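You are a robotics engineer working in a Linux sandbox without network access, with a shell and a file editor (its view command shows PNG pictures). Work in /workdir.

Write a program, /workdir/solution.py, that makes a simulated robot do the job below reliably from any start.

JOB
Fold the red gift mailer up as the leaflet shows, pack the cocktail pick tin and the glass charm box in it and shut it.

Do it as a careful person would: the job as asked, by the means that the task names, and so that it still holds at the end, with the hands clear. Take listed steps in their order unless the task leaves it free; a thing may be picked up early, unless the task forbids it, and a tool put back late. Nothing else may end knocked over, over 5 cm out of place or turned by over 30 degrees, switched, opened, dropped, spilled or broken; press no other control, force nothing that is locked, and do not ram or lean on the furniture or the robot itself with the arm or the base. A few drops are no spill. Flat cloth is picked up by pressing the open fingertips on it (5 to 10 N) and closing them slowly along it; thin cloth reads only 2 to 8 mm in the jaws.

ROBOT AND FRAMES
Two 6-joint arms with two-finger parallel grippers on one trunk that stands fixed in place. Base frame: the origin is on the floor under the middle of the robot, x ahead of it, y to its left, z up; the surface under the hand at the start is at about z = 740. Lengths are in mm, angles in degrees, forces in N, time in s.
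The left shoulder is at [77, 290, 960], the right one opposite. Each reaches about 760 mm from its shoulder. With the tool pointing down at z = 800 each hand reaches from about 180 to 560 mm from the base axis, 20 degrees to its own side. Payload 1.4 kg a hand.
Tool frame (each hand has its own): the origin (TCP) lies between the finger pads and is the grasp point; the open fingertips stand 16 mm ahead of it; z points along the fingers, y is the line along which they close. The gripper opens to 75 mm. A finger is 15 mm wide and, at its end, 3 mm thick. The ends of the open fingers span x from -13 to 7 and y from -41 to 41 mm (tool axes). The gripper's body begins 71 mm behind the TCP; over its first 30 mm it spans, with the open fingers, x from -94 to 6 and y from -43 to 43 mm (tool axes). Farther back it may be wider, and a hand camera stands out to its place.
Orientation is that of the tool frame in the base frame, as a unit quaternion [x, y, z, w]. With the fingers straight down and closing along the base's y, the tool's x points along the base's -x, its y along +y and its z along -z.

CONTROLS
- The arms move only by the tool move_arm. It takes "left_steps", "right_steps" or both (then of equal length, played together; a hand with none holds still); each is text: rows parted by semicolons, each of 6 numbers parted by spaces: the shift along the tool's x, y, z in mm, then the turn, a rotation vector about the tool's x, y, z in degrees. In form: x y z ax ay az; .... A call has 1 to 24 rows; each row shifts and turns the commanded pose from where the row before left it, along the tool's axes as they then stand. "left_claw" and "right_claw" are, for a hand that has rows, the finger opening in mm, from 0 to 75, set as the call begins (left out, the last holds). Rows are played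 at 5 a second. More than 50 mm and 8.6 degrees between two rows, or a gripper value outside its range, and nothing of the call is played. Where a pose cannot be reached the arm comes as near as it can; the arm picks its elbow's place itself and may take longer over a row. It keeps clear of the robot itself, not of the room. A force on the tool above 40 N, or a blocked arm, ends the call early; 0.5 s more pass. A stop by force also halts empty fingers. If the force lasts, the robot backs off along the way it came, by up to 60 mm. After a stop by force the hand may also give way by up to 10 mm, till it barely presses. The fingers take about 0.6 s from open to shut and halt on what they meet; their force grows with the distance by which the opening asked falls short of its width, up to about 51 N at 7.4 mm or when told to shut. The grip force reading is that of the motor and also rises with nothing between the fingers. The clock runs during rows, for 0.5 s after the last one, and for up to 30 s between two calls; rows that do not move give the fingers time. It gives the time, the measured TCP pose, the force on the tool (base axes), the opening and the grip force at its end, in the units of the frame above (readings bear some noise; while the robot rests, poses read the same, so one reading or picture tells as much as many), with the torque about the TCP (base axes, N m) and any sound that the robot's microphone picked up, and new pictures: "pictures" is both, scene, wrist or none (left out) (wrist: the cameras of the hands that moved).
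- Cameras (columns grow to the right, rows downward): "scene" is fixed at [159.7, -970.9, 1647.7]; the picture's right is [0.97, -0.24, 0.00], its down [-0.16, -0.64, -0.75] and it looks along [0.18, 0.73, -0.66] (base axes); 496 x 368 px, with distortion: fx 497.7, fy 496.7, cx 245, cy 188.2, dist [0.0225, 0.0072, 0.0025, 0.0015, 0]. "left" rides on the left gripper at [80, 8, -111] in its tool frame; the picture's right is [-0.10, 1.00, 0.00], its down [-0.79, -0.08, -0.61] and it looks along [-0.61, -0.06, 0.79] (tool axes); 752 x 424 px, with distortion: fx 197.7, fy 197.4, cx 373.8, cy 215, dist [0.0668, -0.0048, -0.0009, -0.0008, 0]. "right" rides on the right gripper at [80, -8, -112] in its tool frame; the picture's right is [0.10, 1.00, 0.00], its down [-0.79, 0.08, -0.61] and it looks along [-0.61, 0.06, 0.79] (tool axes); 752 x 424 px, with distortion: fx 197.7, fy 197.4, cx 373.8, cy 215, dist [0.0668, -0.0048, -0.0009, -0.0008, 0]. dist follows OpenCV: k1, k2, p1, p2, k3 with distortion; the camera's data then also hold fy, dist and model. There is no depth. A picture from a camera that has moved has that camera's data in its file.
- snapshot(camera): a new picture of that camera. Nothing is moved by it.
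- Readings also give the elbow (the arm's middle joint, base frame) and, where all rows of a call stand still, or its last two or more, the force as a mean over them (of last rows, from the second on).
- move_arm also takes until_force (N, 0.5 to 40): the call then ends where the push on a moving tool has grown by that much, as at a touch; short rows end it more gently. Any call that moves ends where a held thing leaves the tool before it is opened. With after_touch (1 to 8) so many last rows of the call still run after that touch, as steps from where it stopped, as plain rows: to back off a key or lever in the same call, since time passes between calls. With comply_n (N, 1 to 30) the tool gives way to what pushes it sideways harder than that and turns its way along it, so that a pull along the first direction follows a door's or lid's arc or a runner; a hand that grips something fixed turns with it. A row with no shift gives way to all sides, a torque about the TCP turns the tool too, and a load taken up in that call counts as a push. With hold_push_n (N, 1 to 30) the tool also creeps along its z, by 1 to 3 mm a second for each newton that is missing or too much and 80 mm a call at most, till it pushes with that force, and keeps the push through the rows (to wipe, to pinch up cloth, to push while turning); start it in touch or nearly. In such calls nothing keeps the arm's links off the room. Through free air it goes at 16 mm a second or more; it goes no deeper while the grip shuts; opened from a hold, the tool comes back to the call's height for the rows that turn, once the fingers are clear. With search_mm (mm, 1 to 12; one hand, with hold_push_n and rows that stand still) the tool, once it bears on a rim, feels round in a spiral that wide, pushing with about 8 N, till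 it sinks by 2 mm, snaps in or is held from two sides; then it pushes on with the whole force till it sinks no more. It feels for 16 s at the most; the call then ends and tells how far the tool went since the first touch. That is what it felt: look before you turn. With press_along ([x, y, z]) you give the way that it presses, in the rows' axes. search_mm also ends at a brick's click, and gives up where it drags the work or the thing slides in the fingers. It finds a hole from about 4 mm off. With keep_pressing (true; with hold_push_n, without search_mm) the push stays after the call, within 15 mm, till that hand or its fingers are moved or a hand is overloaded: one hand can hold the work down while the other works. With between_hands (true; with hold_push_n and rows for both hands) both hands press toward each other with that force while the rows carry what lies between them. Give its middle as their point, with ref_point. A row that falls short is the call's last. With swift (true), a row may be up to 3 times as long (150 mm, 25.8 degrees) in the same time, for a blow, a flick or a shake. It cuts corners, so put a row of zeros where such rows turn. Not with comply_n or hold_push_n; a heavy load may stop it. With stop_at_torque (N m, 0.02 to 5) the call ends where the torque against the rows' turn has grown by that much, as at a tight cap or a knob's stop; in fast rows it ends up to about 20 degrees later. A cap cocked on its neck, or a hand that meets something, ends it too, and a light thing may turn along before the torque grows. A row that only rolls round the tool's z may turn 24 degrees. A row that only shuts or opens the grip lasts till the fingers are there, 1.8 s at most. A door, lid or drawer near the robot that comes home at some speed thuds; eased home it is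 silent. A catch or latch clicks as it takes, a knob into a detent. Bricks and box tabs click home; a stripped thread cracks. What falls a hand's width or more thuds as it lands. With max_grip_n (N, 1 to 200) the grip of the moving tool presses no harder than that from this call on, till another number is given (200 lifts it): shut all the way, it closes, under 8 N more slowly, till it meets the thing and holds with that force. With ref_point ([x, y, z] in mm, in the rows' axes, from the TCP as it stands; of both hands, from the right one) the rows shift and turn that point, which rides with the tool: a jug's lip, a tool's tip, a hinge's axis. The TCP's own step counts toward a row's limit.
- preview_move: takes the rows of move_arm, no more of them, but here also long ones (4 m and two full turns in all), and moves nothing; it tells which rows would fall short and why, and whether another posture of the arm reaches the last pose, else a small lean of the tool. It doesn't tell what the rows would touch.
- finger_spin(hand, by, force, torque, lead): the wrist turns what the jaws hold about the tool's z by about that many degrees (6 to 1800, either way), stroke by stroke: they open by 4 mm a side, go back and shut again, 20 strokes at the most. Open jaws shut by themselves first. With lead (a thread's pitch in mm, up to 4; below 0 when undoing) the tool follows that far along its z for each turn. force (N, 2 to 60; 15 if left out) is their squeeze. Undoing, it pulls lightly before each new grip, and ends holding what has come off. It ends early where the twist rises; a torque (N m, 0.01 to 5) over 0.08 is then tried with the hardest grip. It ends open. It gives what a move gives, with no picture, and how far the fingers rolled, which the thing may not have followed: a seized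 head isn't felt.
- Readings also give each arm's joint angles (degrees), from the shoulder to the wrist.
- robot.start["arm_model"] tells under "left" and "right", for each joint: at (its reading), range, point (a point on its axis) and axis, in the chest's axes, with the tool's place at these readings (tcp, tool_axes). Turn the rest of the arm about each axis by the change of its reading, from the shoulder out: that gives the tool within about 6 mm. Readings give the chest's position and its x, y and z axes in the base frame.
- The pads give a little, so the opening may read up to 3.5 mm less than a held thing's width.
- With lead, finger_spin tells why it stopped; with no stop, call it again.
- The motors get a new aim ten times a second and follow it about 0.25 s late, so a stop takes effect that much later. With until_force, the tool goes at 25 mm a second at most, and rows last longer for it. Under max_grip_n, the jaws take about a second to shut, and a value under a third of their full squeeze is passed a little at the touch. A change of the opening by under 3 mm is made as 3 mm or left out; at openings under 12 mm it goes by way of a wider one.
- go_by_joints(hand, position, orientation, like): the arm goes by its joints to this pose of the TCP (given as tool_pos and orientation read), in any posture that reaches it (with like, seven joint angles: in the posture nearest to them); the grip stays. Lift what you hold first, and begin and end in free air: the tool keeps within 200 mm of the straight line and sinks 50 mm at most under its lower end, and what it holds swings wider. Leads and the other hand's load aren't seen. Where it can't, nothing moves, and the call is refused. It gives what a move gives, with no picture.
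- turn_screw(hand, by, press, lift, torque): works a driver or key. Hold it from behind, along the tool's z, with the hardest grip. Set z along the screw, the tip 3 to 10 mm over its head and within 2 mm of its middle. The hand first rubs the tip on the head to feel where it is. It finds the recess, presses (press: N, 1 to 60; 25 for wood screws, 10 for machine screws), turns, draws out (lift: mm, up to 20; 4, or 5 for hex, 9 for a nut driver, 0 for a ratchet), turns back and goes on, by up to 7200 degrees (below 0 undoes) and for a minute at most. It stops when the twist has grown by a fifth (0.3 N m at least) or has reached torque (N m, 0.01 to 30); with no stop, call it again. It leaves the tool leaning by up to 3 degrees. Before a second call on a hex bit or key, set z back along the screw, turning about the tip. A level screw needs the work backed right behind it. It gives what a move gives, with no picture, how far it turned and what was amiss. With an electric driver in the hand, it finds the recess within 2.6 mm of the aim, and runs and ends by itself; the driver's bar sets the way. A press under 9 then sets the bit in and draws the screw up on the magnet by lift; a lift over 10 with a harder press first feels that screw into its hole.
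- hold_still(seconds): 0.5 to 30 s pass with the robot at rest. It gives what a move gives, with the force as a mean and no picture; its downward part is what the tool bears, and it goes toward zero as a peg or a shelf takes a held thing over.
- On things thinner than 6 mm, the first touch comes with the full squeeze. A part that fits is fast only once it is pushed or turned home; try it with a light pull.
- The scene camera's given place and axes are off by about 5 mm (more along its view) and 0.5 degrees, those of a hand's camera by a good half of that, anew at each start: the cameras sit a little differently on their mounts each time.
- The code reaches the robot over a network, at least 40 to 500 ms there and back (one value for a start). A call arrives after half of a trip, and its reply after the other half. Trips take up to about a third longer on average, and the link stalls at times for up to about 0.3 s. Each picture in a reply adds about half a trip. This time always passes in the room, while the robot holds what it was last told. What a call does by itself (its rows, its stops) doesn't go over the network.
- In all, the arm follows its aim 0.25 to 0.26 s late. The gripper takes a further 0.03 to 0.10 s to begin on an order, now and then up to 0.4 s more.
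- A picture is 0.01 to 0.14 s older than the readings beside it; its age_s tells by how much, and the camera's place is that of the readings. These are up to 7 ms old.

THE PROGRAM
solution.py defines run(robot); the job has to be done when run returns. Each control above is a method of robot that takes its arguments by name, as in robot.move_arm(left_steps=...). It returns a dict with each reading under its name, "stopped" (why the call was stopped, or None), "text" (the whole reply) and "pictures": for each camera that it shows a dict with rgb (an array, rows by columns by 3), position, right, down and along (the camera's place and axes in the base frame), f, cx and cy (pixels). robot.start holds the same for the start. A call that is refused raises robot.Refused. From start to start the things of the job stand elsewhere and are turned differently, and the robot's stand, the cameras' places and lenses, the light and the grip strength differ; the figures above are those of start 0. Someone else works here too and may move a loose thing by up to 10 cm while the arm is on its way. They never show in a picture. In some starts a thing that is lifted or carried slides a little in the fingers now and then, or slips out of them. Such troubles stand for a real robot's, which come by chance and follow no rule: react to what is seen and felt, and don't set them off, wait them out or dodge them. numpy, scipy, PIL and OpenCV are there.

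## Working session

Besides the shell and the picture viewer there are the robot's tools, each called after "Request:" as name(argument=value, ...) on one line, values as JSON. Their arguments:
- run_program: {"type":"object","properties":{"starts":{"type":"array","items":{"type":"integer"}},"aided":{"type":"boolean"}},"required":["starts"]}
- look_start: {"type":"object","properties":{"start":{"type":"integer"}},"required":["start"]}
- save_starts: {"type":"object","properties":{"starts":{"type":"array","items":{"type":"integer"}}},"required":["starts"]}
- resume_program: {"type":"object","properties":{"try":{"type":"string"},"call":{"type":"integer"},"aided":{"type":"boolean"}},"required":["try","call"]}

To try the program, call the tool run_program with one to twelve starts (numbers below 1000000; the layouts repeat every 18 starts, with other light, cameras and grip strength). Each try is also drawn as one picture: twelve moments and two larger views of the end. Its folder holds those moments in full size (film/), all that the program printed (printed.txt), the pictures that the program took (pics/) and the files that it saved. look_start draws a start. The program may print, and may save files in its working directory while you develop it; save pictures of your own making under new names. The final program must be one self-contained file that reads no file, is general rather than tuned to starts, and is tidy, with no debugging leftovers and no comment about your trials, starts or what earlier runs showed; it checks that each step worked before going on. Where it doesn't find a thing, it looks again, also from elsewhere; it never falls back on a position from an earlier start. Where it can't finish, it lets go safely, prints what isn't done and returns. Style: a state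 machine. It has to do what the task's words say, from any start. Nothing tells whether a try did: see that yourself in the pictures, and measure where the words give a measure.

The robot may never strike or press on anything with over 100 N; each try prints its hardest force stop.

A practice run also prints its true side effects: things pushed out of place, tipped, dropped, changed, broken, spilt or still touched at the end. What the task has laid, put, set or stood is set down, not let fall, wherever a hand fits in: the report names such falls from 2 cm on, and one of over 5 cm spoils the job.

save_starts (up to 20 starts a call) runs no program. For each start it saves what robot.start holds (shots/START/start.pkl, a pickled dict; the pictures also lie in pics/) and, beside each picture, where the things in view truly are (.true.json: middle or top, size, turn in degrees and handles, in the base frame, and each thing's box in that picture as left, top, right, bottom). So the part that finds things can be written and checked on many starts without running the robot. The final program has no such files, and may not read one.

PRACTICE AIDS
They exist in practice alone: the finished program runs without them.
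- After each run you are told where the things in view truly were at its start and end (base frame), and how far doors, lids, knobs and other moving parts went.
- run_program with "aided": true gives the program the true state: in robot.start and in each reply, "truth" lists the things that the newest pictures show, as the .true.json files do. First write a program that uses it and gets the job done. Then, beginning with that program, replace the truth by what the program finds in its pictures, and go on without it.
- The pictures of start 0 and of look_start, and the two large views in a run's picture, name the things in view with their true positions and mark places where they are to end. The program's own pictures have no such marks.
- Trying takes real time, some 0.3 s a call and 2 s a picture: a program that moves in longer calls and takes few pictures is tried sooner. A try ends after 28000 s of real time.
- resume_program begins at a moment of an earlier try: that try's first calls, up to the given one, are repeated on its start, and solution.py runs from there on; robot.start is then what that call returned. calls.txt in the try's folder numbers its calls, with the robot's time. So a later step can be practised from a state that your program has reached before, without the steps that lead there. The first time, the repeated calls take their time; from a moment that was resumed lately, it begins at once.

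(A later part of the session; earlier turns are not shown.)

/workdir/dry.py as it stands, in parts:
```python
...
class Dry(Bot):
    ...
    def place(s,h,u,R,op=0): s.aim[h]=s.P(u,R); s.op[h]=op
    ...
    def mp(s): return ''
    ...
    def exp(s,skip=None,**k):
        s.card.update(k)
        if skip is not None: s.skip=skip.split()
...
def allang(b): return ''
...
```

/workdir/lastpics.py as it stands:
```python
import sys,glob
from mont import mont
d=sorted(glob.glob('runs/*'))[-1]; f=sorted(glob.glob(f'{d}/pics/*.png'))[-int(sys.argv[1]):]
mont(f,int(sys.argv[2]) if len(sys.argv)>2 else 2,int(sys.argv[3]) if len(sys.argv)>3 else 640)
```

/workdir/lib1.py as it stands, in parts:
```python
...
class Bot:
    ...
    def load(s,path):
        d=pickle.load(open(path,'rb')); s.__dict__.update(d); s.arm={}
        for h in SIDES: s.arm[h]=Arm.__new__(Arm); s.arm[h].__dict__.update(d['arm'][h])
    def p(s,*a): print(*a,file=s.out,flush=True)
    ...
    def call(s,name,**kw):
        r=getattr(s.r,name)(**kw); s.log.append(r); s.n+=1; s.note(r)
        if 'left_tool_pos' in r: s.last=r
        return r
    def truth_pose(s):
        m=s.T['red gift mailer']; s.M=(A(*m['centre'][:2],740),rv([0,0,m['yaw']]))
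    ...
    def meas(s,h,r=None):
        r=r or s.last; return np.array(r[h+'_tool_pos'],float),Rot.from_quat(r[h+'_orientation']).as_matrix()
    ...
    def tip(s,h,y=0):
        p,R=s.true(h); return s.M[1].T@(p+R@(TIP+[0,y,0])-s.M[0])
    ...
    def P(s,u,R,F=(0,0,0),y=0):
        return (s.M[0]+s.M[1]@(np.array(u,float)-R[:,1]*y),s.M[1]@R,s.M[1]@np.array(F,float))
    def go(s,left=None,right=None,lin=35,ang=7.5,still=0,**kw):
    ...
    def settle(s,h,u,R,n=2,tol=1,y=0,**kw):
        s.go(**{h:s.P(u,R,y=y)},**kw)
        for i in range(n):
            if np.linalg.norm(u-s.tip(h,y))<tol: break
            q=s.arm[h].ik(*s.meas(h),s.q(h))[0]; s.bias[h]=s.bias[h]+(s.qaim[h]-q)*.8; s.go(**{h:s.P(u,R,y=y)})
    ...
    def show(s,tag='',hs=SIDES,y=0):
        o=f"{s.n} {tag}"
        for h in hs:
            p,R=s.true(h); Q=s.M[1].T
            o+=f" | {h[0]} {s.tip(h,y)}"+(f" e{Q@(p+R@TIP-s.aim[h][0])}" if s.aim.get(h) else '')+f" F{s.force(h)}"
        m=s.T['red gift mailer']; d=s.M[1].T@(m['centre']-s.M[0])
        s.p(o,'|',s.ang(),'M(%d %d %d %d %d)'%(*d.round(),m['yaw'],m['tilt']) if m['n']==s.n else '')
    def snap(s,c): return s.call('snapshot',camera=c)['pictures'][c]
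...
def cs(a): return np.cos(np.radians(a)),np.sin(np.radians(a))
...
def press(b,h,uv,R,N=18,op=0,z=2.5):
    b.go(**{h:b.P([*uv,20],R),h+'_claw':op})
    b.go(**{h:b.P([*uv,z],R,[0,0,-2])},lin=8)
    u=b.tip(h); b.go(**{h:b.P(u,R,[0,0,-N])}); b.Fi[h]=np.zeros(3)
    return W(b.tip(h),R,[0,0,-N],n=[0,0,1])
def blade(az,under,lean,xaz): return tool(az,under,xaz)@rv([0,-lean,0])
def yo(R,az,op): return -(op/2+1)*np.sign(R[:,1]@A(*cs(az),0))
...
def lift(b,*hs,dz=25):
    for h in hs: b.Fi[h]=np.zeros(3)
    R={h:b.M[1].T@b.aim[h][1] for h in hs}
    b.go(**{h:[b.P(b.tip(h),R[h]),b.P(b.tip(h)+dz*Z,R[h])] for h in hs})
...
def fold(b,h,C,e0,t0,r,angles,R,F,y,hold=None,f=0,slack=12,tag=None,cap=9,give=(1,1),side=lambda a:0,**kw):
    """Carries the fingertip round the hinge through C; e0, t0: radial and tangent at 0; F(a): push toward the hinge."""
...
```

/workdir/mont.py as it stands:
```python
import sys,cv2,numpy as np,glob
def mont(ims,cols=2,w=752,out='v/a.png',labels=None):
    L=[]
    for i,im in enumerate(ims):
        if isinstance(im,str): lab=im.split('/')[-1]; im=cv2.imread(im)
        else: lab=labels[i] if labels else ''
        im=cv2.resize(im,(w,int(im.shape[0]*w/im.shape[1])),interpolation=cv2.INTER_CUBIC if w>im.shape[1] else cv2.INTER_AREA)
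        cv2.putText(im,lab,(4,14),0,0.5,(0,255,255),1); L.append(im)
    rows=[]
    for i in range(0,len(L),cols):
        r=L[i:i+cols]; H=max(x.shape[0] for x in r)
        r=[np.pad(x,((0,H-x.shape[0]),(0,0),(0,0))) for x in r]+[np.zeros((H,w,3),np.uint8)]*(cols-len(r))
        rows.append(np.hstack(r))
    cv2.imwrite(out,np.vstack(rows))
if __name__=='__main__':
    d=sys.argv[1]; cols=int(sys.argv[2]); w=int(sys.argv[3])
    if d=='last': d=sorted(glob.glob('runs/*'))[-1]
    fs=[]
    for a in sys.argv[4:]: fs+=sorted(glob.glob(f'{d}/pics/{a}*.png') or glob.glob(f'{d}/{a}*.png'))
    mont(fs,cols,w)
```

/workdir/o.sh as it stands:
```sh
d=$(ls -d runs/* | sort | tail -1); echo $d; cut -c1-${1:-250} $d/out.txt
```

Request:
resume_program(try="runs/033_start10", call=68, aided=true)

```text
start 10: the program ran to its end; ended at 180 s after 36 calls; force stops 0; side effects: gift box lid is still touched; picture: runs/043_start10/film.png
truly, at the start (base frame, mm): red gift mailer middle [364.0, 6.0, 741.0], turned -83.0 degrees; cocktail pick tin middle [413.0, 258.0, 749.0], turned -40.0 degrees; red gift mailer inside top [368.0, 6.0, 743.0], turned -83.0 degrees; glass charm box middle [423.0, -311.0, 750.0], turned -116.0 degrees; red gift mailer left wall top middle [344.0, 165.0, 741.0], turned to 0.0 degrees (shut 90.0, open 0.0); red gift mailer left inner wall middle [340.0, 199.0, 741.0], turned to 0.0 degrees (shut 90.0, open 0.0); red gift mailer right front ear middle [293.0, -119.0, 741.0], turned to -0.0 degrees (shut 90.0, open 0.0); red gift mailer left outer wall middle [349.0, 130.0, 741.0], turned to -0.0 degrees (shut 90.0, open 0.0); red gift mailer right outer wall middle [380.0, -118.0, 741.0], turned to -0.0 degrees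 (shut 90.0, open 0.0); red gift mailer right wall top middle [384.0, -153.0, 741.0], turned to 0.0 degrees (shut 90.0, open 0.0); red gift mailer right inner wall middle [389.0, -187.0, 741.0], turned to 0.0 degrees (shut 90.0, open 0.0); red gift mailer left back ear middle [436.0, 131.0, 741.0], turned to 0.0 degrees (shut 90.0, open 0.0); red gift mailer left front ear middle [264.0, 109.0, 741.0], turned to -0.0 degrees (shut 90.0, open 0.0); red gift mailer front wall middle [277.0, -5.0, 741.0], turned to 0.0 degrees (shut 90.0, open 0.0); red gift mailer right back ear middle [465.0, -97.0, 741.0], turned to 0.0 degrees (shut 90.0, open 0.0); red gift mailer left lid wing middle [525.0, 132.0, 741.0], turned to 0.0 degrees (shut 90.0, open 0.0)
truly, at the end (base frame, mm): red gift mailer middle [393.0, 0.0, 753.0], turned -90.0 degrees; cocktail pick tin middle [419.0, 265.0, 749.0], turned -32.0 degrees; red gift mailer inside top [397.0, -1.0, 754.0], turned -90.0 degrees; glass charm box middle [423.0, -311.0, 750.0], turned -116.0 degrees; red gift mailer lid middle [505.0, -1.0, 845.0], turned to 4.3 degrees (shut 90.0, open 0.0); red gift mailer tuck flap middle [542.0, -1.0, 919.0], turned to -0.9 degrees (shut 90.0, open 0.0); red gift mailer left lid wing middle [504.0, 104.0, 846.0], turned to 4.6 degrees (shut 90.0, open 0.0); red gift mailer front wall middle [307.0, 0.0, 770.0], turned to 0.0 degrees (shut 90.0, open 0.0); red gift mailer back wall middle [465.0, -1.0, 769.0], turned to 70.9 degrees (shut 90.0, open 0.0); red gift mailer right front ear middle [308.0, -115.0, 770.0], turned to 0.0 degrees (shut 90.0, open 0.0); red gift mailer left back ear middle [465.0, 114.0, 767.0], turned to -1.0 degrees (shut 90.0, open 0.0); red gift mailer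 right lid wing middle [504.0, -106.0, 846.0], turned to 1.4 degrees (shut 90.0, open 0.0); red gift mailer left outer wall middle [394.0, 125.0, 753.0], turned to -0.0 degrees (shut 90.0, open 0.0); red gift mailer left front ear middle [309.0, 115.0, 771.0], turned to 0.8 degrees (shut 90.0, open 0.0); red gift mailer right outer wall middle [393.0, -125.0, 753.0], turned to 0.0 degrees (shut 90.0, open 0.0); red gift mailer right back ear middle [464.0, -116.0, 767.0], turned to -1.0 degrees (shut 90.0, open 0.0)
truly, parts that move: red gift mailer left wall top turns from 90 (shut) to 0 (open) degrees: 0 at the start, -0.1 to 0.4 on the way, 0.3 at the end; red gift mailer left inner wall turns from 90 (shut) to 0 (open) degrees: 0 at the start, 0 to 0.2 on the way, 0.1 at the end; red gift mailer right front ear turns from 90 (shut) to 0 (open) degrees: -0 at the start, -0 to -0 on the way, 0 at the end; red gift mailer left outer wall turns from 90 (shut) to 0 (open) degrees: -0 at the start, -0 to 0.8 on the way, -0 at the end; red gift mailer right outer wall turns from 90 (shut) to 0 (open) degrees: -0 at the start, -0 to -0 on the way, 0 at the end; red gift mailer right wall top turns from 90 (shut) to 0 (open) degrees: 0 at the start, 0 to 0.3 on the way, 0.3 at the end; red gift mailer right inner wall turns from 90 (shut) to 0 (open) degrees: 0 at the start, 0 to 0 on the way, 0 at the end; red gift mailer left back ear turns from 90 (shut) to 0 (open) degrees: 0 at the start, -14.9 to 0 on the way, -1 at the end
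```

```bash
cd /workdir && sh o.sh; python3 lastpics.py 4
```

```text
runs/043_start10
85 bw 132: 129 r-2.7 x-0.2 f1.7 bw=130 llw=4 l=6 rlw=1 M(0 -1 2 y0 t0)
86 bw 139: 134 r-5.2 x-0.7 f3.0 bw=135 lbe=-1 llw=4 l=6 rbe=-1 rlw=1 M(0 -1 2 y0 t0)
held [56.7 -4.9 53.7] bw=143 l=8 lbe=-15 llw=5 rbe=-15 rlw=1
rest 84.9 bw=143? l=5 llw=5 rlw=2
dragged [392.   0. 740.] -90.0
calls 98 bw=81 l=4 llw=5 rlw=1
99 rock | l [-41.5  61.3 161.3] e[-1.5 -0.7 -1.7] F[ 0.4  1.  -1.8] | bw=81 lbe=-1 lfe=0 llw=4 l=4 rbe=-1 rlw=1 tf=0 M(0 0 2 -90 0)
100 rock | l [-40.3  80.6 154.2] e[-0.3  0.6 -1.8] F[ 0.8  1.9 -2. ] | bw=76 lbe=-1 lfe=0 llw=4 l=4 rbe=-1 rlw=1 tf=0 M(0 0 1 -90 0)
101 rock | l [-41.9  97.7 142.6] e[-1.9 -2.3 -3.4] F[ 0.7  1.5 -1.7] | bw=71 lbe=-1 lfe=0 llw=4 l=4 rbe=-1 rlw=1 tf=0 M(0 0 3 -90 1)
102 rock | l [-41.5 121.  129.3] e[-1.5 -1.  -2.7] F[ 0.7  1.7 -1.9] | bw=70 lbe=-1 lfe=0 llw=4 l=4 rbe=-1 rlw=1 tf=0 M(0 1 13 -90 11)
104 rock | l [-41.5 121.  129.3] e[-1.5 -1.  -2.7] F[ 0.7  1.7 -1.9] | bw=70 lbe=-1 lfe=0 llw=4 l=4 rbe=-1 rlw=1 tf=0 M(0 1 13 -90 11)
```

View /workdir/v/a.png

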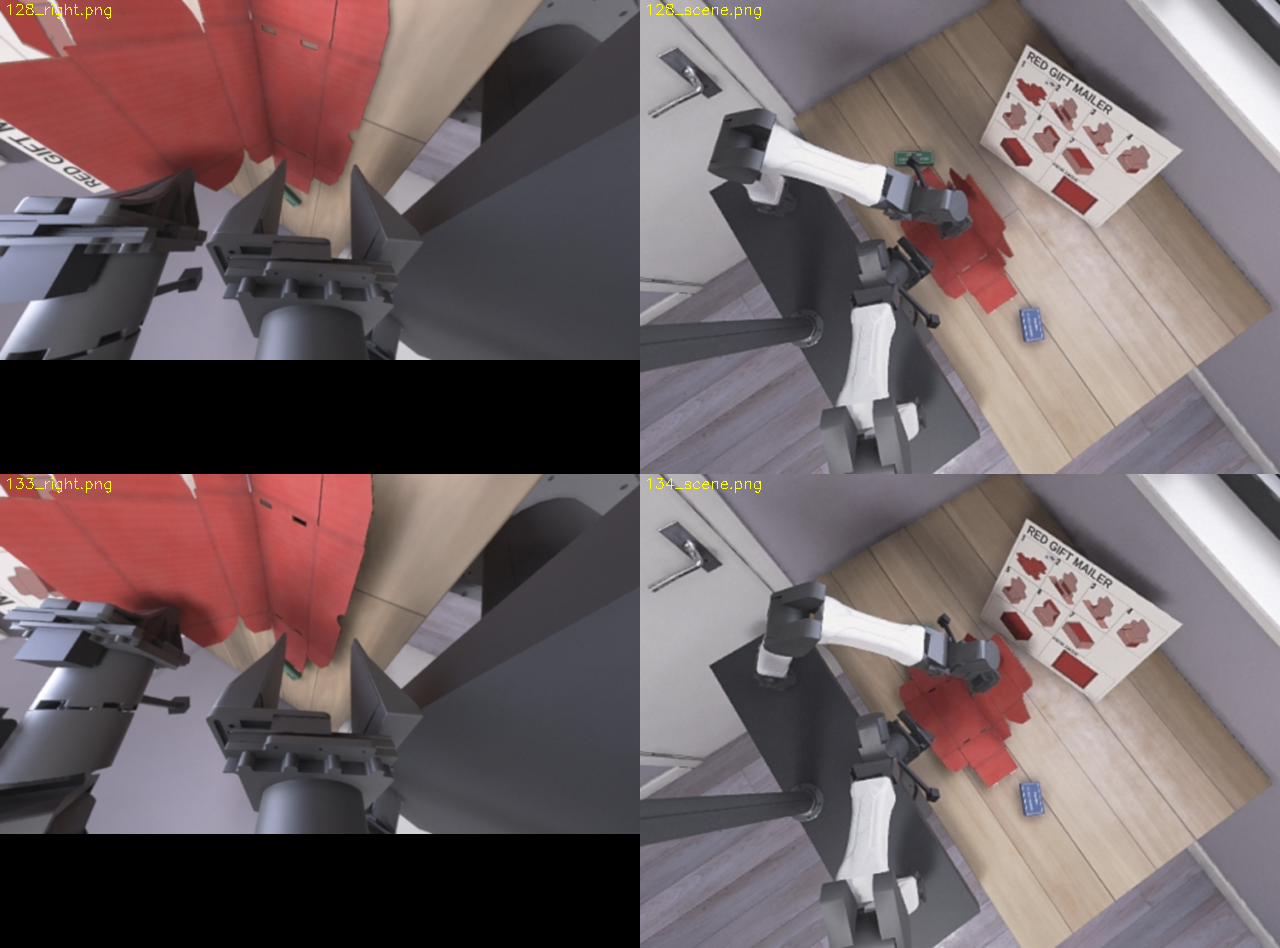

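```bash
cd /workdir && cat > e24.py <<'E'
def go24(b):
    RL=blade(90,33,15,180); h='right'; u=42; R=blade(90,30,15,0); a=A(0,.5,-.866); n=A(0,.866,.5)
    b.exp(bw=50,skip='l tf fw')
    b.go(left=[b.P([-40,v,z],RL) for v,z in ((62,163),(100,146),(122,130),(143,104))],lin=7); b.show('rock',['left'])
    be=b.T['red gift mailer']['tilt']; c,s=cs(be); T=A(u,56.5-(113+36)*c,(113+36)*s+1)+20*a
    b.go(right=b.P(T-55*a,R)); b.settle(h,T,R,n=1,lin=12); b.show('straddle',[h])
    b.go(right=b.P(T,R),right_claw=26,still=2); b.show('near',[h])
    b.exp(bw=80); b.go(left=[b.P([-40,95,150],RL),b.P([-60,20,170],RL),b.P([-130,-20,150],RL)],lin=12); b.show('let',[h])
    b.go(right=b.P(T,R),right_claw=0,max_grip_n=30,still=4); b.show('pinch',[h]); b.p(b.last['right_opening'],b.last['right_finger_force']); b.snap('right')
    for un,F in ((20,3),(8,6),(-3,9)):
        R=blade(90,un,15,0); d=A(0,*cs(un-90)); z={20:14,8:4,-3:0}[un]
        b.go(right=b.P(A(u,-56.5,z)-20*d,R,-F*Z),lin=5,ang=4); b.show('down',[h])
    b.snap('right'); b.snap('scene')
@guard
def run(b):
    b.load('/workdir/runs/043_start10/s0.pkl'); b.snap('scene'); go24(b)
E
cat > t12.py <<'E'
exec(open('dry.py').read()); exec(compile(open('e24.py').read(),'e','exec'))
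b=Dry(392,bw=81,l=5); b.place('right',[42,-125,130],blade(90,30,15,0),60); b.place('left',[-40,40,165],blade(90,33,15,180),0)
b.T={'red gift mailer':{'yaw':-90,'tilt':24}}; b.last.update(right_opening=0,right_finger_force=0)
go24(b)
E
python3 t12.py; cat lib1.py st.py e24.py > solution.py
```

```text
5 go24:8 lB:l=3@0/20 lB:tf=-22@0/20 lC:tf=-6@0/20 apart=1@16/20
7 go24:12 apart=19@1/3
8 go24:12 apart=20@0/3
```

Request:
resume_program(try="runs/043_start10", call=98, aided=true)

```text
start 10: the program ran to its end; ended at 183 s after 6 calls; force stops 0; side effects: gift box front is still touched; picture: runs/044_start10/film.png
truly, at the start (base frame, mm): red gift mailer middle [364.0, 6.0, 741.0], turned -83.0 degrees; cocktail pick tin middle [413.0, 258.0, 749.0], turned -40.0 degrees; red gift mailer inside top [368.0, 6.0, 743.0], turned -83.0 degrees; glass charm box middle [423.0, -311.0, 750.0], turned -116.0 degrees; red gift mailer left wall top middle [344.0, 165.0, 741.0], turned to 0.0 degrees (shut 90.0, open 0.0); red gift mailer left inner wall middle [340.0, 199.0, 741.0], turned to 0.0 degrees (shut 90.0, open 0.0); red gift mailer right front ear middle [293.0, -119.0, 741.0], turned to -0.0 degrees (shut 90.0, open 0.0); red gift mailer left outer wall middle [349.0, 130.0, 741.0], turned to -0.0 degrees (shut 90.0, open 0.0); red gift mailer right outer wall middle [380.0, -118.0, 741.0], turned to -0.0 degrees (shut 90.0, open 0.0); red gift mailer right wall top middle [384.0, -153.0, 741.0], turned to 0.0 degrees (shut 90.0, open 0.0); red gift mailer right inner wall middle [389.0, -187.0, 741.0], turned to 0.0 degrees (shut 90.0, open 0.0); red gift mailer left back ear middle [436.0, 131.0, 741.0], turned to 0.0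 degrees (shut 90.0, open 0.0); red gift mailer left front ear middle [264.0, 109.0, 741.0], turned to -0.0 degrees (shut 90.0, open 0.0); red gift mailer front wall middle [277.0, -5.0, 741.0], turned to 0.0 degrees (shut 90.0, open 0.0); red gift mailer right back ear middle [465.0, -97.0, 741.0], turned to 0.0 degrees (shut 90.0, open 0.0); red gift mailer left lid wing middle [525.0, 132.0, 741.0], turned to 0.0 degrees (shut 90.0, open 0.0)
truly, at the end (base frame, mm): red gift mailer middle [399.0, 1.0, 762.0], turned -91.0 degrees; cocktail pick tin middle [420.0, 266.0, 749.0], turned -30.0 degrees; red gift mailer inside top [403.0, 1.0, 762.0], turned -91.0 degrees; glass charm box middle [423.0, -311.0, 750.0], turned -116.0 degrees; red gift mailer front wall middle [320.0, 2.0, 799.0], turned to 11.7 degrees (shut 90.0, open 0.0); red gift mailer lid middle [532.0, 0.0, 828.0], turned to 3.6 degrees (shut 90.0, open 0.0); red gift mailer left lid wing middle [532.0, 105.0, 829.0], turned to 4.6 degrees (shut 90.0, open 0.0); red gift mailer right front ear middle [320.0, -113.0, 799.0], turned to 0.0 degrees (shut 90.0, open 0.0); red gift mailer tuck flap middle [587.0, -1.0, 890.0], turned to -0.9 degrees (shut 90.0, open 0.0); red gift mailer right outer wall middle [398.0, -124.0, 762.0], turned to 0.1 degrees (shut 90.0, open 0.0); red gift mailer back wall middle [474.0, 0.0, 764.0], turned to 66.3 degrees (shut 90.0, open 0.0); red gift mailer left back ear middle [474.0, 115.0, 763.0], turned to -1.0 degrees (shut 90.0, open 0.0); red gift mailer right wall top middle [397.0, -159.0, 762.0], turned to 0.3 degrees (shut 90.0, open 0.0); red gift mailer right lid wing middle [531.0, -106.0, 829.0], turned to 1.4 degrees (shut 90.0, open 0.0); red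 gift mailer left front ear middle [322.0, 117.0, 799.0], turned to 0.8 degrees (shut 90.0, open 0.0); red gift mailer right inner wall middle [397.0, -193.0, 763.0], turned to 0.0 degrees (shut 90.0, open 0.0)
truly, parts that move: red gift mailer left wall top turns from 90 (shut) to 0 (open) degrees: 0 at the start, -0.1 to 0.4 on the way, 0.3 at the end; red gift mailer left inner wall turns from 90 (shut) to 0 (open) degrees: 0 at the start, 0 to 0.2 on the way, 0.1 at the end; red gift mailer right front ear turns from 90 (shut) to 0 (open) degrees: -0 at the start, -0 to -0 on the way, 0 at the end; red gift mailer left outer wall turns from 90 (shut) to 0 (open) degrees: -0 at the start, -0 to 0.8 on the way, 0 at the end; red gift mailer right outer wall turns from 90 (shut) to 0 (open) degrees: -0 at the start, -0 to 0.1 on the way, 0.1 at the end; red gift mailer right wall top turns from 90 (shut) to 0 (open) degrees: 0 at the start, 0 to 0.3 on the way, 0.3 at the end; red gift mailer right inner wall turns from 90 (shut) to 0 (open) degrees: 0 at the start, 0 to 0 on the way, 0 at the end; red gift mailer left back ear turns from 90 (shut) to 0 (open) degrees: 0 at the start, -14.9 to 0 on the way, -1 at the end
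```

```bash
cd /workdir && sh o.sh; python3 lastpics.py 3
```

```text
runs/044_start10
100 rock | l [-41.7 143.1 101.5] e[-1.7  0.1 -2.5] F[ 0.7  1.3 -1.8] | bw=70 lbe=-1 lfe=0 llw=4 l=4 rlw=1 tf=0 M(1 6 26 -90 25)
103 straddle | r [ 45.5 -70.5  43.8] e[ 3.5 -2.  -2.9] F[-0.9  2.7 -4.4] | bw=70 lbe=-1 lfe=0 llw=4 l=4 rlw=1 tf=0 M(1 6 26 -90 25)
   >> ['stopped in row 2 (right hand): the held thing left the tool; the commanded pose is now the measured one']
HALT
```

```bash
cd /workdir && cat >> lib1.py <<'E'
def claw(b,h,op,n=3,**kw):
    b.call('move_arm',**{h+'_steps':';'.join(['0 0 0 0 0 0']*n),h+'_claw':op},**kw)
    if b.last['stopped']: b.p('claw stopped',b.last['stopped']); b.cmd[h]=b.meas(h)
E
cat >> dry.py <<'E'
def claw(b,h,op,n=3,**kw): b.op[h]=op
E
python3 - <<'E'
s=open('e24.py').read()
s=s.replace("b.go(right=b.P(T,R),right_claw=26,still=2)","claw(b,h,26)").replace("b.go(right=b.P(T,R),right_claw=0,max_grip_n=30,still=4)","claw(b,h,0,max_grip_n=30,n=6)")
s=s.replace("[b.P([-40,95,150],RL),b.P([-60,20,170],RL),b.P([-130,-20,150],RL)]","[b.P([-45,100,150],RL),b.P([-70,55,170],RL),b.P([-150,10,170],RL)]")
open('e24.py','w').write(s)
E
python3 t12.py; cat lib1.py st.py e24.py > solution.py
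```

```text
4 go24:8 lB:l=3@0/19 lB:tf=-22@0/19 lC:tf=-6@0/19
```

Request:
resume_program(try="runs/043_start10", call=98, aided=true)

```text
start 10: the program ran to its end; ended at 195 s after 14 calls; force stops 0; side effects: gift box front is still touched; picture: runs/045_start10/film.png
truly, at the start (base frame, mm): red gift mailer middle [364.0, 6.0, 741.0], turned -83.0 degrees; cocktail pick tin middle [413.0, 258.0, 749.0], turned -40.0 degrees; red gift mailer inside top [368.0, 6.0, 743.0], turned -83.0 degrees; glass charm box middle [423.0, -311.0, 750.0], turned -116.0 degrees; red gift mailer left wall top middle [344.0, 165.0, 741.0], turned to 0.0 degrees (shut 90.0, open 0.0); red gift mailer left inner wall middle [340.0, 199.0, 741.0], turned to 0.0 degrees (shut 90.0, open 0.0); red gift mailer right front ear middle [293.0, -119.0, 741.0], turned to -0.0 degrees (shut 90.0, open 0.0); red gift mailer left outer wall middle [349.0, 130.0, 741.0], turned to -0.0 degrees (shut 90.0, open 0.0); red gift mailer right outer wall middle [380.0, -118.0, 741.0], turned to -0.0 degrees (shut 90.0, open 0.0); red gift mailer right wall top middle [384.0, -153.0, 741.0], turned to 0.0 degrees (shut 90.0, open 0.0); red gift mailer right inner wall middle [389.0, -187.0, 741.0], turned to 0.0 degrees (shut 90.0, open 0.0); red gift mailer left back ear middle [436.0, 131.0, 741.0], turned to 0.0 degrees (shut 90.0, open 0.0); red gift mailer left front ear middle [264.0, 109.0, 741.0], turned to -0.0 degrees (shut 90.0, open 0.0); red gift mailer front wall middle [277.0, -5.0, 741.0], turned to 0.0 degrees (shut 90.0, open 0.0); red gift mailer right back ear middle [465.0, -97.0, 741.0], turned to 0.0 degrees (shut 90.0, open 0.0); red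 gift mailer left lid wing middle [525.0, 132.0, 741.0], turned to 0.0 degrees (shut 90.0, open 0.0)
truly, at the end (base frame, mm): red gift mailer middle [394.0, 4.0, 741.0], turned -90.0 degrees; cocktail pick tin middle [421.0, 268.0, 749.0], turned -29.0 degrees; red gift mailer inside top [398.0, 4.0, 743.0], turned -90.0 degrees; glass charm box middle [423.0, -311.0, 750.0], turned -116.0 degrees; red gift mailer front wall middle [339.0, 4.0, 773.0], turned to 92.6 degrees (shut 90.0, open 0.0); red gift mailer right front ear middle [339.0, -111.0, 772.0], turned to 0.0 degrees (shut 90.0, open 0.0); red gift mailer right outer wall middle [394.0, -121.0, 742.0], turned to 0.6 degrees (shut 90.0, open 0.0); red gift mailer right wall top middle [393.0, -156.0, 742.0], turned to 0.3 degrees (shut 90.0, open 0.0); red gift mailer back wall middle [464.0, 4.0, 770.0], turned to 66.2 degrees (shut 90.0, open 0.0); red gift mailer left lid wing middle [494.0, 108.0, 852.0], turned to 4.6 degrees (shut 90.0, open 0.0); red gift mailer right back ear middle [463.0, -111.0, 769.0], turned to -1.0 degrees (shut 90.0, open 0.0); red gift mailer right inner wall middle [393.0, -190.0, 743.0], turned to 0.0 degrees (shut 90.0, open 0.0); red gift mailer left front ear middle [340.0, 119.0, 772.0], turned to 0.8 degrees (shut 90.0, open 0.0); red gift mailer left back ear middle [464.0, 118.0, 769.0], turned to -1.0 degrees (shut 90.0, open 0.0); red gift mailer lid middle [495.0, 3.0, 851.0], turned to 3.4 degrees (shut 90.0, open 0.0); red gift mailer left outer wall middle [395.0, 129.0, 742.0], turned to 0.1 degrees (shut 90.0, open 0.0)
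truly, parts that move: red gift mailer left wall top turns from 90 (shut) to 0 (open) degrees: 0 at the start, 0 to 0.3 on the way, 0.2 at the end; red gift mailer left inner wall turns from 90 (shut) to 0 (open) degrees: 0 at the start, 0 to 0.1 on the way, 0.1 at the end; red gift mailer right front ear turns from 90 (shut) to 0 (open) degrees: -0 at the start, -0 to -0 on the way, 0 at the end; red gift mailer left outer wall turns from 90 (shut) to 0 (open) degrees: -0 at the start, -0 to 0.1 on the way, 0.1 at the end; red gift mailer right outer wall turns from 90 (shut) to 0 (open) degrees: -0 at the start, -0 to 0.6 on the way, 0.6 at the end; red gift mailer right wall top turns from 90 (shut) to 0 (open) degrees: 0 at the start, 0 to 0.3 on the way, 0.3 at the end; red gift mailer right inner wall turns from 90 (shut) to 0 (open) degrees: 0 at the start, 0 to 0 on the way, 0 at the end; red gift mailer left back ear turns from 90 (shut) to 0 (open) degrees: 0 at the start, -1 to 0 on the way, -1 at the end
```

```bash
cd /workdir && sh o.sh; python3 lastpics.py 3
```

```text
runs/045_start10
100 rock | l [-41.7 143.1 101.5] e[-1.7  0.1 -2.5] F[ 0.7  1.3 -1.8] | bw=70 lbe=-1 lfe=0 llw=4 l=4 rlw=1 tf=0 M(1 6 26 -90 25)
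103 straddle | r [ 45.5 -70.5  43.8] e[ 3.5 -2.  -2.9] F[-0.9  2.7 -4.4] | bw=70 lbe=-1 lfe=0 llw=4 l=4 rlw=1 tf=0 M(1 6 26 -90 25)
claw stopped stopped in row 2 (right hand): the held thing left the tool; the commanded pose is now the measured one
104 near | r [ 42.1 -66.8  46.6] e[ 0.1  1.8 -0. ] F[ 0.4 -0.4  0.2] | bw=66 fw=11 lbe=-1 lfe=0 llw=4 l=3 rlw=1 tf=0 M(-1 7 22 -91 21)
105 let | r [ 42.  -66.5  46.8] e[0.  2.  0.2] F[ 0.3 -0.3 -0.3] | bw=66 fw=11 lfe=0 llw=4 rbe=-1 M(-1 7 22 -91 21)
106 pinch | r [ 40.6 -63.1  49.4] e[-1.4  5.4  2.7] F[ 0.3 -0.7 -1.1] | bw=66 fw=40 lfe=0 llw=4 rbe=-1 row=0 M(-2 2 18 -91 17)
2.3 31.3
108 down | r [ 38.7 -59.3  34. ] e[-3.3  4.1  1.2] F[ 0.2 -0.2 -5.3] | bw=66 fw=59 lbe=-1 lfe=0 llw=4 rbe=-1 row=0 M(-4 4 10 -90 8)
109 down | r [ 38.8 -58.2  19.2] e[-3.2  1.1 -4.6] F[ 1.3 -1.1 -3.3] | bw=66 fw=80 lbe=-1 lfe=0 llw=4 rbe=-1 row=0 M(-4 3 2 -90 1)
110 down | r [ 39.3 -55.5  17.4] e[-2.7 -0.1 -2.6] F[ 0.9 -0.4 -7.4] | bw=66 fw=92 lbe=-1 lfe=0 llw=4 l=3 rbe=-1 row=0 M(-4 2 1 -90 0)
```

```bash
cd /workdir && cat > e25.py <<'E'
def go25(b):
    h='right'; RH=blade(90,5,25,180); op=50; u=48
    b.exp(skip='fw base')
    b.go(left=[b.P([-110,-5,110],RH),b.P([-42,0,40],RH)])
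    H=press(b,'left',(-42,0),RH,N=20,z=4); b.show('hold',['left'])
    R=blade(90,0,15,0); b.go(right=b.P(b.tip(h),R)); claw(b,h,op,max_grip_n=200); b.show('open',[h]); b.exp(fw=65)
    y=yo(R,90,op); R=blade(90,26,22,0); C=A(u,-56.5,2)
    b.go(right=b.P(C+48*A(0,-cs(58)[0],cs(58)[1]),R,[0,2,1],y),lin=6,ang=5); b.show('tilt',[h],y)
    f=4
    for a in (75,90,105,120,132):
        b.exp(fw=a); f=fold(b,h,C,(0,-1,0),Z,50,(a,),R,0,y,('left',H),f=f,tag='fw',give=(.5,0),cap=9)
    for F in (9,12):
        b.go(right=b.P(C+50*A(0,*cs(42)),R,A(0,.64,-.77)*F,y),lin=5); b.p('press',b.tip(h,y),allang(b),b.mp())
        b.call('hold_still',seconds=12); b.p('held',b.tip(h,y),allang(b),b.mp())
    b.exp(fw=80)
    b.go(right=[b.P(C+52*A(0,*cs(a)),R,y=y) for a in (55,80,105,118)],lin=10); b.p('rest',allang(b),b.mp())
    b.go(right=b.P([u+30,-110,100],R,y=y)); lift(b,'left'); b.go(left=b.P([-110,-15,100],RH),pictures='both'); b.p('rest',allang(b),b.mp())
@guard
def run(b):
    b.load('/workdir/runs/045_start10/s1.pkl'); b.snap('scene'); b.truth_pose(); go25(b); b.p('calls',b.n)
E
cat > t12.py <<'E'
exec(open('dry.py').read()); exec(compile(open('e25.py').read(),'e','exec'))
b=Dry(392,bw=66,l=4,fw=92); b.place('right',[42,-56,18],blade(90,-3,15,0),2); b.place('left',[-150,10,170],blade(90,33,15,180),0)
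go25(b)
E
python3 t12.py; cat lib1.py st.py e25.py > solution.py; tail -2 runs/045_start10/calls.txt
```

```text
1 go25:4 apart=-8@7/7
2 press:267<go25:5 apart=-16@1/1
3 press:268<go25:5 apart=-17@1/2
4 press:269<go25:5 apart=-16@0/8
5 go25:6 apart=1@0/1
6 go25:8 apart=4@0/7
11 fold:308<go25:11 apart=18@1/1
12 go25:13 apart=17@1/2
13 go25:13 apart=18@0/2
14 go25:16 apart=18@2/13
111 194.5 s snapshot
112 194.6 s snapshot
```

```bash
cd /workdir && python3 - <<'E'
s=open('e25.py').read()
a=s.index("    b.go(left=[b.P([-110"); e=s.index("    f=4")
s=s[:a]+"""    R=blade(90,5,15,0); b.go(right=b.P(b.tip(h)+3*Z,R)); claw(b,h,op,max_grip_n=200); b.show('open',[h]); b.exp(fw=50)
    y=yo(R,90,op); R=blade(90,26,24,0); C=A(u,-56.5,2)
    b.go(right=b.P(C+50*A(0,*cs(150)),R,y=y),lin=6,ang=5); b.show('tilt',[h],y)
    b.go(left=[b.P([-110,-5,110],RH),b.P([-48,0,40],RH)])
    H=press(b,'left',(-48,0),RH,N=20,z=4); b.show('hold',['left'])
"""+s[e:]
s=s.replace('RH=blade(90,5,25,180)','RH=blade(90,0,28,180)').replace('(75,90,105','(55,75,90,105').replace('f=4','f=3')
open('e25.py','w').write(s)
E
python3 t12.py; cat lib1.py st.py e25.py > solution.py
```

```text
(no output)
```

Request:
resume_program(try="runs/045_start10", call=110, aided=true)

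```text
start 10: the program ran to its end; ended at 246 s after 22 calls; force stops 0; side effects: none; picture: runs/046_start10/film.png
truly, at the start (base frame, mm): red gift mailer middle [364.0, 6.0, 741.0], turned -83.0 degrees; cocktail pick tin middle [413.0, 258.0, 749.0], turned -40.0 degrees; red gift mailer inside top [368.0, 6.0, 743.0], turned -83.0 degrees; glass charm box middle [423.0, -311.0, 750.0], turned -116.0 degrees; red gift mailer left wall top middle [344.0, 165.0, 741.0], turned to 0.0 degrees (shut 90.0, open 0.0); red gift mailer left inner wall middle [340.0, 199.0, 741.0], turned to 0.0 degrees (shut 90.0, open 0.0); red gift mailer right front ear middle [293.0, -119.0, 741.0], turned to -0.0 degrees (shut 90.0, open 0.0); red gift mailer left outer wall middle [349.0, 130.0, 741.0], turned to -0.0 degrees (shut 90.0, open 0.0); red gift mailer right outer wall middle [380.0, -118.0, 741.0], turned to -0.0 degrees (shut 90.0, open 0.0); red gift mailer right wall top middle [384.0, -153.0, 741.0], turned to 0.0 degrees (shut 90.0, open 0.0); red gift mailer right inner wall middle [389.0, -187.0, 741.0], turned to 0.0 degrees (shut 90.0, open 0.0); red gift mailer left back ear middle [436.0, 131.0, 741.0], turned to 0.0 degrees (shut 90.0, open 0.0); red gift mailer left front ear middle [264.0, 109.0, 741.0], turned to -0.0 degrees (shut 90.0, open 0.0); red gift mailer front wall middle [277.0, -5.0, 741.0], turned to 0.0 degrees (shut 90.0, open 0.0); red gift mailer right back ear middle [465.0, -97.0, 741.0], turned to 0.0 degrees (shut 90.0, open 0.0); red gift mailer left lid wing middle [525.0, 132.0, 741.0], turned to 0.0 degrees (shut 90.0, open 0.0)
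truly, at the end (base frame, mm): red gift mailer middle [422.0, 13.0, 741.0], turned -80.0 degrees; cocktail pick tin middle [422.0, 270.0, 749.0], turned -26.0 degrees; red gift mailer inside top [426.0, 14.0, 743.0], turned -80.0 degrees; glass charm box middle [423.0, -311.0, 750.0], turned -116.0 degrees; red gift mailer left front ear middle [327.0, 113.0, 765.0], turned to 0.7 degrees (shut 90.0, open 0.0); red gift mailer left outer wall middle [400.0, 136.0, 742.0], turned to 0.0 degrees (shut 90.0, open 0.0); red gift mailer left lid wing middle [496.0, 133.0, 854.0], turned to 4.5 degrees (shut 90.0, open 0.0); red gift mailer right front ear middle [367.0, -114.0, 765.0], turned to 0.0 degrees (shut 90.0, open 0.0); red gift mailer left wall top middle [394.0, 170.0, 742.0], turned to 0.2 degrees (shut 90.0, open 0.0); red gift mailer left back ear middle [468.0, 138.0, 770.0], turned to -0.9 degrees (shut 90.0, open 0.0); red gift mailer front wall middle [347.0, -1.0, 765.0], turned to 50.0 degrees (shut 90.0, open 0.0); red gift mailer left inner wall middle [388.0, 204.0, 742.0], turned to 0.1 degrees (shut 90.0, open 0.0); red gift mailer lid middle [516.0, 29.0, 853.0], turned to 3.5 degrees (shut 90.0, open 0.0); red gift mailer back wall middle [489.0, 25.0, 771.0], turned to 69.2 degrees (shut 90.0, open 0.0); red gift mailer right outer wall middle [444.0, -110.0, 742.0], turned to 0.0 degrees (shut 90.0, open 0.0); red gift mailer tuck flap middle [540.0, 34.0, 932.0], turned to -0.8 degrees (shut 90.0, open 0.0)
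truly, parts that move: red gift mailer left wall top turns from 90 (shut) to 0 (open) degrees: 0 at the start, 0 to 0.3 on the way, 0.2 at the end; red gift mailer left inner wall turns from 90 (shut) to 0 (open) degrees: 0 at the start, 0 to 0.1 on the way, 0.1 at the end; red gift mailer right front ear turns from 90 (shut) to 0 (open) degrees: -0 at the start, -0 to -0 on the way, 0 at the end; red gift mailer left outer wall turns from 90 (shut) to 0 (open) degrees: -0 at the start, -0 to 0.1 on the way, 0 at the end; red gift mailer right outer wall turns from 90 (shut) to 0 (open) degrees: -0 at the start, -0 to 0.6 on the way, 0 at the end; red gift mailer right wall top turns from 90 (shut) to 0 (open) degrees: 0 at the start, 0 to 0.3 on the way, 0.2 at the end; red gift mailer right inner wall turns from 90 (shut) to 0 (open) degrees: 0 at the start, 0 to 0 on the way, 0 at the end; red gift mailer left back ear turns from 90 (shut) to 0 (open) degrees: 0 at the start, -1 to 0 on the way, -0.9 at the end
```

```bash
cd /workdir && sh o.sh; python3 lastpics.py 3
```

```text
runs/046_start10
115 open | r [ 41.7 -56.1  20.6] e[-1.4  1.5 -0.1] F[0.6 0.1 1.8] | bw=68 fw=47 lbe=-1 lfe=0 llw=4 rbe=-1 M(-1 16 3 -88 1)
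116 tilt | r [ 44.1 -99.1  27.8] e[-3.9  0.7  0.9] F[ 2.  -2.5  5. ] | bw=68 fw=46 lbe=-1 lfe=0 llw=4 rbe=-1 M(-1 17 1 -88 0)
120 hold | l [-51.  -10.5   6.3] e[0.5 0.5 0.7] F[ -0.5  -0.6 -17.9] | bw=68 fw=46 lbe=-1 lfe=0 llw=4 l=3 M(-1 17 1 -88 0)
121 fw 55: 75 r+2.7 x+8.0 f1.3 bw=68 fw=62 lbe=-1 lfe=0 llw=4 rbe=-1 M(-1 17 1 y2 t0)
122 fw 75: 80 r+4.4 x+6.3 f0.3 bw=68 fw=66 lbe=-1 lfe=0 llw=4 rbe=-1 M(-1 17 1 y2 t0)
123 fw 90: 84 r-2.2 x+3.2 f2.1 bw=68 fw=67 lbe=-1 lfe=0 llw=4 rbe=-1 M(-1 17 1 y2 t0)
124 fw 105: 99 r-2.5 x+2.0 f4.9 bw=68 fw=81 lbe=-1 lfe=0 l=3 rbe=-1 M(-1 17 1 y2 t0)
125 fw 120: 117 r-1.1 x+1.4 f6.6 bw=68 fw=95 lbe=-1 lfe=0 l=3 rbe=-1 M(-3 20 1 y4 t0)
126 fw 132: 130 r-6.4 x-0.9 f7.9 bw=69 fw=95 lbe=-1 lfe=0 rbe=-1 rlw=1 M(-5 23 1 y7 t0)
press [ 56.2 -28.9  21.5] fw=74 bw=69 l=4? llw=5? rlw=1? M(-8 27 1 y9 t0)
held [ 56.3 -28.3  21.2] fw=73 bw=69 l=4? llw=5? rlw=1? M(-8 28 1 y10 t0)
press [ 61.1 -26.8  17.7] fw=70 bw=69 l=4? llw=5? rlw=1? M(-8 28 1 y10 t0)
held [ 61.3 -26.1  17.7] fw=70 bw=69 l=4? llw=5? rlw=1? M(-8 29 1 y10 t0)
rest fw=50 bw=69 l=4 llw=4 rlw=1? M(-8 29 1 y10 t0)
rest fw=50 bw=69 l=4 llw=4 rlw=1? M(-9 28 1 y10 t0)
calls 134
```

```bash
cd /workdir && cat > e25.py <<'E'
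def go25(b,uh=(-30,28),u=38,lh=30,lr=27,uH=-4):
    h='right'; RH=blade(90,uH,lh,180); op=44
    b.exp(skip='base'); p=b.tip(h)
    for un,F in ((15,5),(32,2)):
        R=blade(90,un,15,0); d=A(0,*cs(un-90)); b.exp(fw=90-un,skip='fw base')
        b.go(right=b.P(A(p[0],-56.5,0)-18*d,R,-F*Z),lin=5,ang=4); b.show('back',[h])
    claw(b,h,op,max_grip_n=200); b.show('open',[h]); b.exp(fw=50)
    y=yo(R,90,op); R=blade(90,28,lr,0); C=A(u,-56.5,2); b.truth_pose()
    b.go(right=b.P(C+50*A(0,*cs(150)),R,y=y),lin=6,ang=5); b.show('tilt',[h],y); b.exp(skip='base')
    b.go(left=[b.P([-110,20,110],RH),b.P([*uh,40],RH)],left_claw=36)
    H=press(b,'left',uh,RH,N=25,z=4,op=36); b.show('hold',['left'])
    f=3
    for a in (55,75,90,105,120,132):
        H.F=A(0,-.5*f*cs(a)[1],-25)
        b.exp(fw=a); f=fold(b,h,C,(0,-1,0),Z,50,(a,),R,1.5,y,('left',H),f=f,tag='fw',give=(.5,0),cap=9)
    b.exp(fw=143)
    for F in (9,11):
        b.go(right=b.P(C+50*A(0,*cs(42)),R,A(0,.6,-.8)*F,y),lin=5); b.p('press',b.tip(h,y),allang(b),b.mp())
        b.call('hold_still',seconds=12); b.p('held',b.tip(h,y),allang(b),b.mp())
    b.exp(fw=80)
    b.go(right=[b.P(C+52*A(0,*cs(a)),R,y=y) for a in (55,80,105,118)],lin=10); b.p('rest',allang(b),b.mp())
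    b.go(right=b.P([u+30,-110,100],R,y=y)); lift(b,'left'); b.go(left=b.P([-100,10,100],RH),pictures='both'); b.p('rest',allang(b),b.mp())
@guard
def run(b):
    b.load('/workdir/runs/045_start10/s1.pkl'); b.snap('scene'); b.truth_pose(); go25(b); b.p('calls',b.n)
E
python3 t12.py; cat lib1.py st.py e25.py > solution.py
```

```text
4 go25:10 lW:tf=9@9/9
5 press:267<go25:11 lW:tf=1@1/1
6 press:268<go25:11 lW:tf=-5@2/2 lB:l=11@2/2 lW:l=7@2/2
7 press:269<go25:11 lB:l=11@0/10 lW:l=7@0/10 lW:tf=-5@0/10
8 fold:308<go25:15 lB:l=11@0/2 lW:l=7@0/2 lW:tf=-5@0/2 rF:fw=-3@2/2
9 fold:308<go25:15 lB:l=11@0/2 lW:l=7@0/2 lW:tf=-5@0/2 rF:fw=-3@2/2
10 fold:308<go25:15 lB:l=11@0/2 lW:l=7@0/2 lW:tf=-5@0/2 rF:fw=-2@2/2
11 fold:308<go25:15 lB:l=11@0/2 lW:l=7@0/2 lW:tf=-5@0/2 rF:fw=-2@2/2
12 fold:308<go25:15 lB:l=11@0/2 lW:l=7@0/2 lW:tf=-5@0/2 rF:fw=-1@2/2
13 fold:308<go25:15 lB:l=11@0/1 lW:l=7@0/1 lW:tf=-5@0/1 rF:fw=-1@1/1
16 go25:21 rF:fw=-2@10/13
18 lift:278<go25:22 lB:l=11@0/11 lW:l=7@0/11 lW:tf=-5@0/11
19 go25:22 lW:tf=4@0/3
```

```bash
cd /workdir && sed -i 's/uH=-4/uH=4/; s/uh=(-30,28)/uh=(-32,26)/' e25.py && python3 t12.py | grep -v 'rF:fw=-[0-9]@[0-9/]*$'; cat lib1.py st.py e25.py > solution.py
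```

```text
(no output)
```

Request:
resume_program(try="runs/045_start10", call=110, aided=true)

```text
start 10: the program ran to its end; ended at 214 s after 14 calls; force stops 0; side effects: gift box is still touched; gift box front is still touched; picture: runs/047_start10/film.png
truly, at the start (base frame, mm): red gift mailer middle [364.0, 6.0, 741.0], turned -83.0 degrees; cocktail pick tin middle [413.0, 258.0, 749.0], turned -40.0 degrees; red gift mailer inside top [368.0, 6.0, 743.0], turned -83.0 degrees; glass charm box middle [423.0, -311.0, 750.0], turned -116.0 degrees; red gift mailer left wall top middle [344.0, 165.0, 741.0], turned to 0.0 degrees (shut 90.0, open 0.0); red gift mailer left inner wall middle [340.0, 199.0, 741.0], turned to 0.0 degrees (shut 90.0, open 0.0); red gift mailer right front ear middle [293.0, -119.0, 741.0], turned to -0.0 degrees (shut 90.0, open 0.0); red gift mailer left outer wall middle [349.0, 130.0, 741.0], turned to -0.0 degrees (shut 90.0, open 0.0); red gift mailer right outer wall middle [380.0, -118.0, 741.0], turned to -0.0 degrees (shut 90.0, open 0.0); red gift mailer right wall top middle [384.0, -153.0, 741.0], turned to 0.0 degrees (shut 90.0, open 0.0); red gift mailer right inner wall middle [389.0, -187.0, 741.0], turned to 0.0 degrees (shut 90.0, open 0.0); red gift mailer left back ear middle [436.0, 131.0, 741.0], turned to 0.0 degrees (shut 90.0, open 0.0); red gift mailer left front ear middle [264.0, 109.0, 741.0], turned to -0.0 degrees (shut 90.0, open 0.0); red gift mailer front wall middle [277.0, -5.0, 741.0], turned to 0.0 degrees (shut 90.0, open 0.0); red gift mailer right back ear middle [465.0, -97.0, 741.0], turned to 0.0 degrees (shut 90.0, open 0.0); red gift mailer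 left lid wing middle [525.0, 132.0, 741.0], turned to 0.0 degrees (shut 90.0, open 0.0)
truly, at the end (base frame, mm): red gift mailer middle [420.0, 4.0, 742.0], turned -84.0 degrees; cocktail pick tin middle [421.0, 269.0, 749.0], turned -28.0 degrees; red gift mailer inside top [424.0, 4.0, 744.0], turned -84.0 degrees; glass charm box middle [423.0, -311.0, 750.0], turned -116.0 degrees; red gift mailer front wall middle [351.0, -4.0, 771.0], turned to 64.9 degrees (shut 90.0, open 0.0); red gift mailer back wall middle [488.0, 11.0, 771.0], turned to 67.4 degrees (shut 90.0, open 0.0); red gift mailer right front ear middle [364.0, -118.0, 771.0], turned to 0.0 degrees (shut 90.0, open 0.0); red gift mailer left outer wall middle [406.0, 128.0, 742.0], turned to 0.0 degrees (shut 90.0, open 0.0); red gift mailer left back ear middle [476.0, 126.0, 769.0], turned to -1.0 degrees (shut 90.0, open 0.0); red gift mailer left front ear middle [339.0, 111.0, 771.0], turned to 0.8 degrees (shut 90.0, open 0.0); red gift mailer left wall top middle [402.0, 163.0, 742.0], turned to 0.2 degrees (shut 90.0, open 0.0); red gift mailer right outer wall middle [433.0, -120.0, 742.0], turned to 0.3 degrees (shut 90.0, open 0.0); red gift mailer lid middle [519.0, 15.0, 851.0], turned to 3.4 degrees (shut 90.0, open 0.0); red gift mailer left lid wing middle [506.0, 119.0, 852.0], turned to 4.6 degrees (shut 90.0, open 0.0); red gift mailer right wall top middle [437.0, -155.0, 743.0], turned to 0.2 degrees (shut 90.0, open 0.0); red gift mailer left inner wall middle [399.0, 197.0, 743.0], turned to 0.1 degrees (shut 90.0, open 0.0)
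truly, parts that move: red gift mailer left wall top turns from 90 (shut) to 0 (open) degrees: 0 at the start, 0 to 0.2 on the way, 0.2 at the end; red gift mailer left inner wall turns from 90 (shut) to 0 (open) degrees: 0 at the start, 0 to 0.1 on the way, 0.1 at the end; red gift mailer right front ear turns from 90 (shut) to 0 (open) degrees: -0 at the start, -0 to -0 on the way, 0 at the end; red gift mailer left outer wall turns from 90 (shut) to 0 (open) degrees: -0 at the start, -0 to 0.1 on the way, 0 at the end; red gift mailer right outer wall turns from 90 (shut) to 0 (open) degrees: -0 at the start, -0 to 0.6 on the way, 0.3 at the end; red gift mailer right wall top turns from 90 (shut) to 0 (open) degrees: 0 at the start, 0 to 0.3 on the way, 0.2 at the end; red gift mailer right inner wall turns from 90 (shut) to 0 (open) degrees: 0 at the start, 0 to 0 on the way, 0 at the end; red gift mailer left back ear turns from 90 (shut) to 0 (open) degrees: 0 at the start, -1 to 0 on the way, -1 at the end
```

```bash
cd /workdir && sh o.sh; python3 lastpics.py 3
```

```text
runs/047_start10
114 back | r [ 41.7 -62.6  18.4] e[-1.5 -1.5  1. ] F[ 0.6  0.1 -2.6] | bw=66 fw=75 lbe=-1 lfe=0 llw=4 rbe=-1 row=0 M(0 0 1 -90 0)
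115 back | r [ 41.6 -67.4  17. ] e[-1.6 -1.3  1.7] F[-0.1  0.9 -1.6] | bw=66 fw=58 lbe=-1 lfe=0 llw=4 rbe=-1 row=0 M(0 0 1 -90 0)
116 open | r [ 41.8 -64.7  18.9] e[-1.4  1.4  3.6] F[-0.3  0.5 -2. ] | bw=66 fw=45 lbe=-1 lfe=0 llw=4 rbe=-1 row=0 M(0 0 1 -90 0)
117 tilt | r [ 36.1 -97.1  31.4] e[-1.7  2.6  4.5] F[-1.1  1.1 -1.8] | bw=66 fw=45 lbe=-1 lfe=0 llw=4 rbe=-1 row=0 M(0 0 1 -90 0)
121 hold | l [-37.8  18.3   7.6] e[-1.6  0.4  0.8] F[ -0.5  -0.8 -23.9] | bw=66 fw=45 lbe=-1 lfe=0 llw=4 l=3 row=0 M(0 0 1 -90 0)
122 fw 55: 65 r-1.6 x-2.5 f2.2 bw=66 fw=69 lbe=-1 lfe=0 llw=4 l=3 row=0 M(0 0 1 y0 t0)
123 fw 75: 72 r-1.2 x-2.4 f2.9 bw=66 fw=75 lbe=-1 lfe=0 llw=4 l=3 rbe=-1 row=0 M(0 0 1 y0 t0)
124 fw 90: 84 r-3.7 x-2.4 f4.8 bw=66 fw=89 lbe=-1 lfe=0 llw=4 l=3 rbe=-1 row=0 M(0 0 1 y0 t0)
125 fw 105: 102 r-5.8 x-2.7 f6.1 bw=66 fw=109 lbe=-1 lfe=0 llw=4 l=3 rbe=-1 row=0 M(0 0 1 y0 t0)
   >> ['stops so far: 1', 'stopped in row 2 (left hand): the arm was blocked (hand on something outside); the commanded pose is now the measured one']
HALT
```

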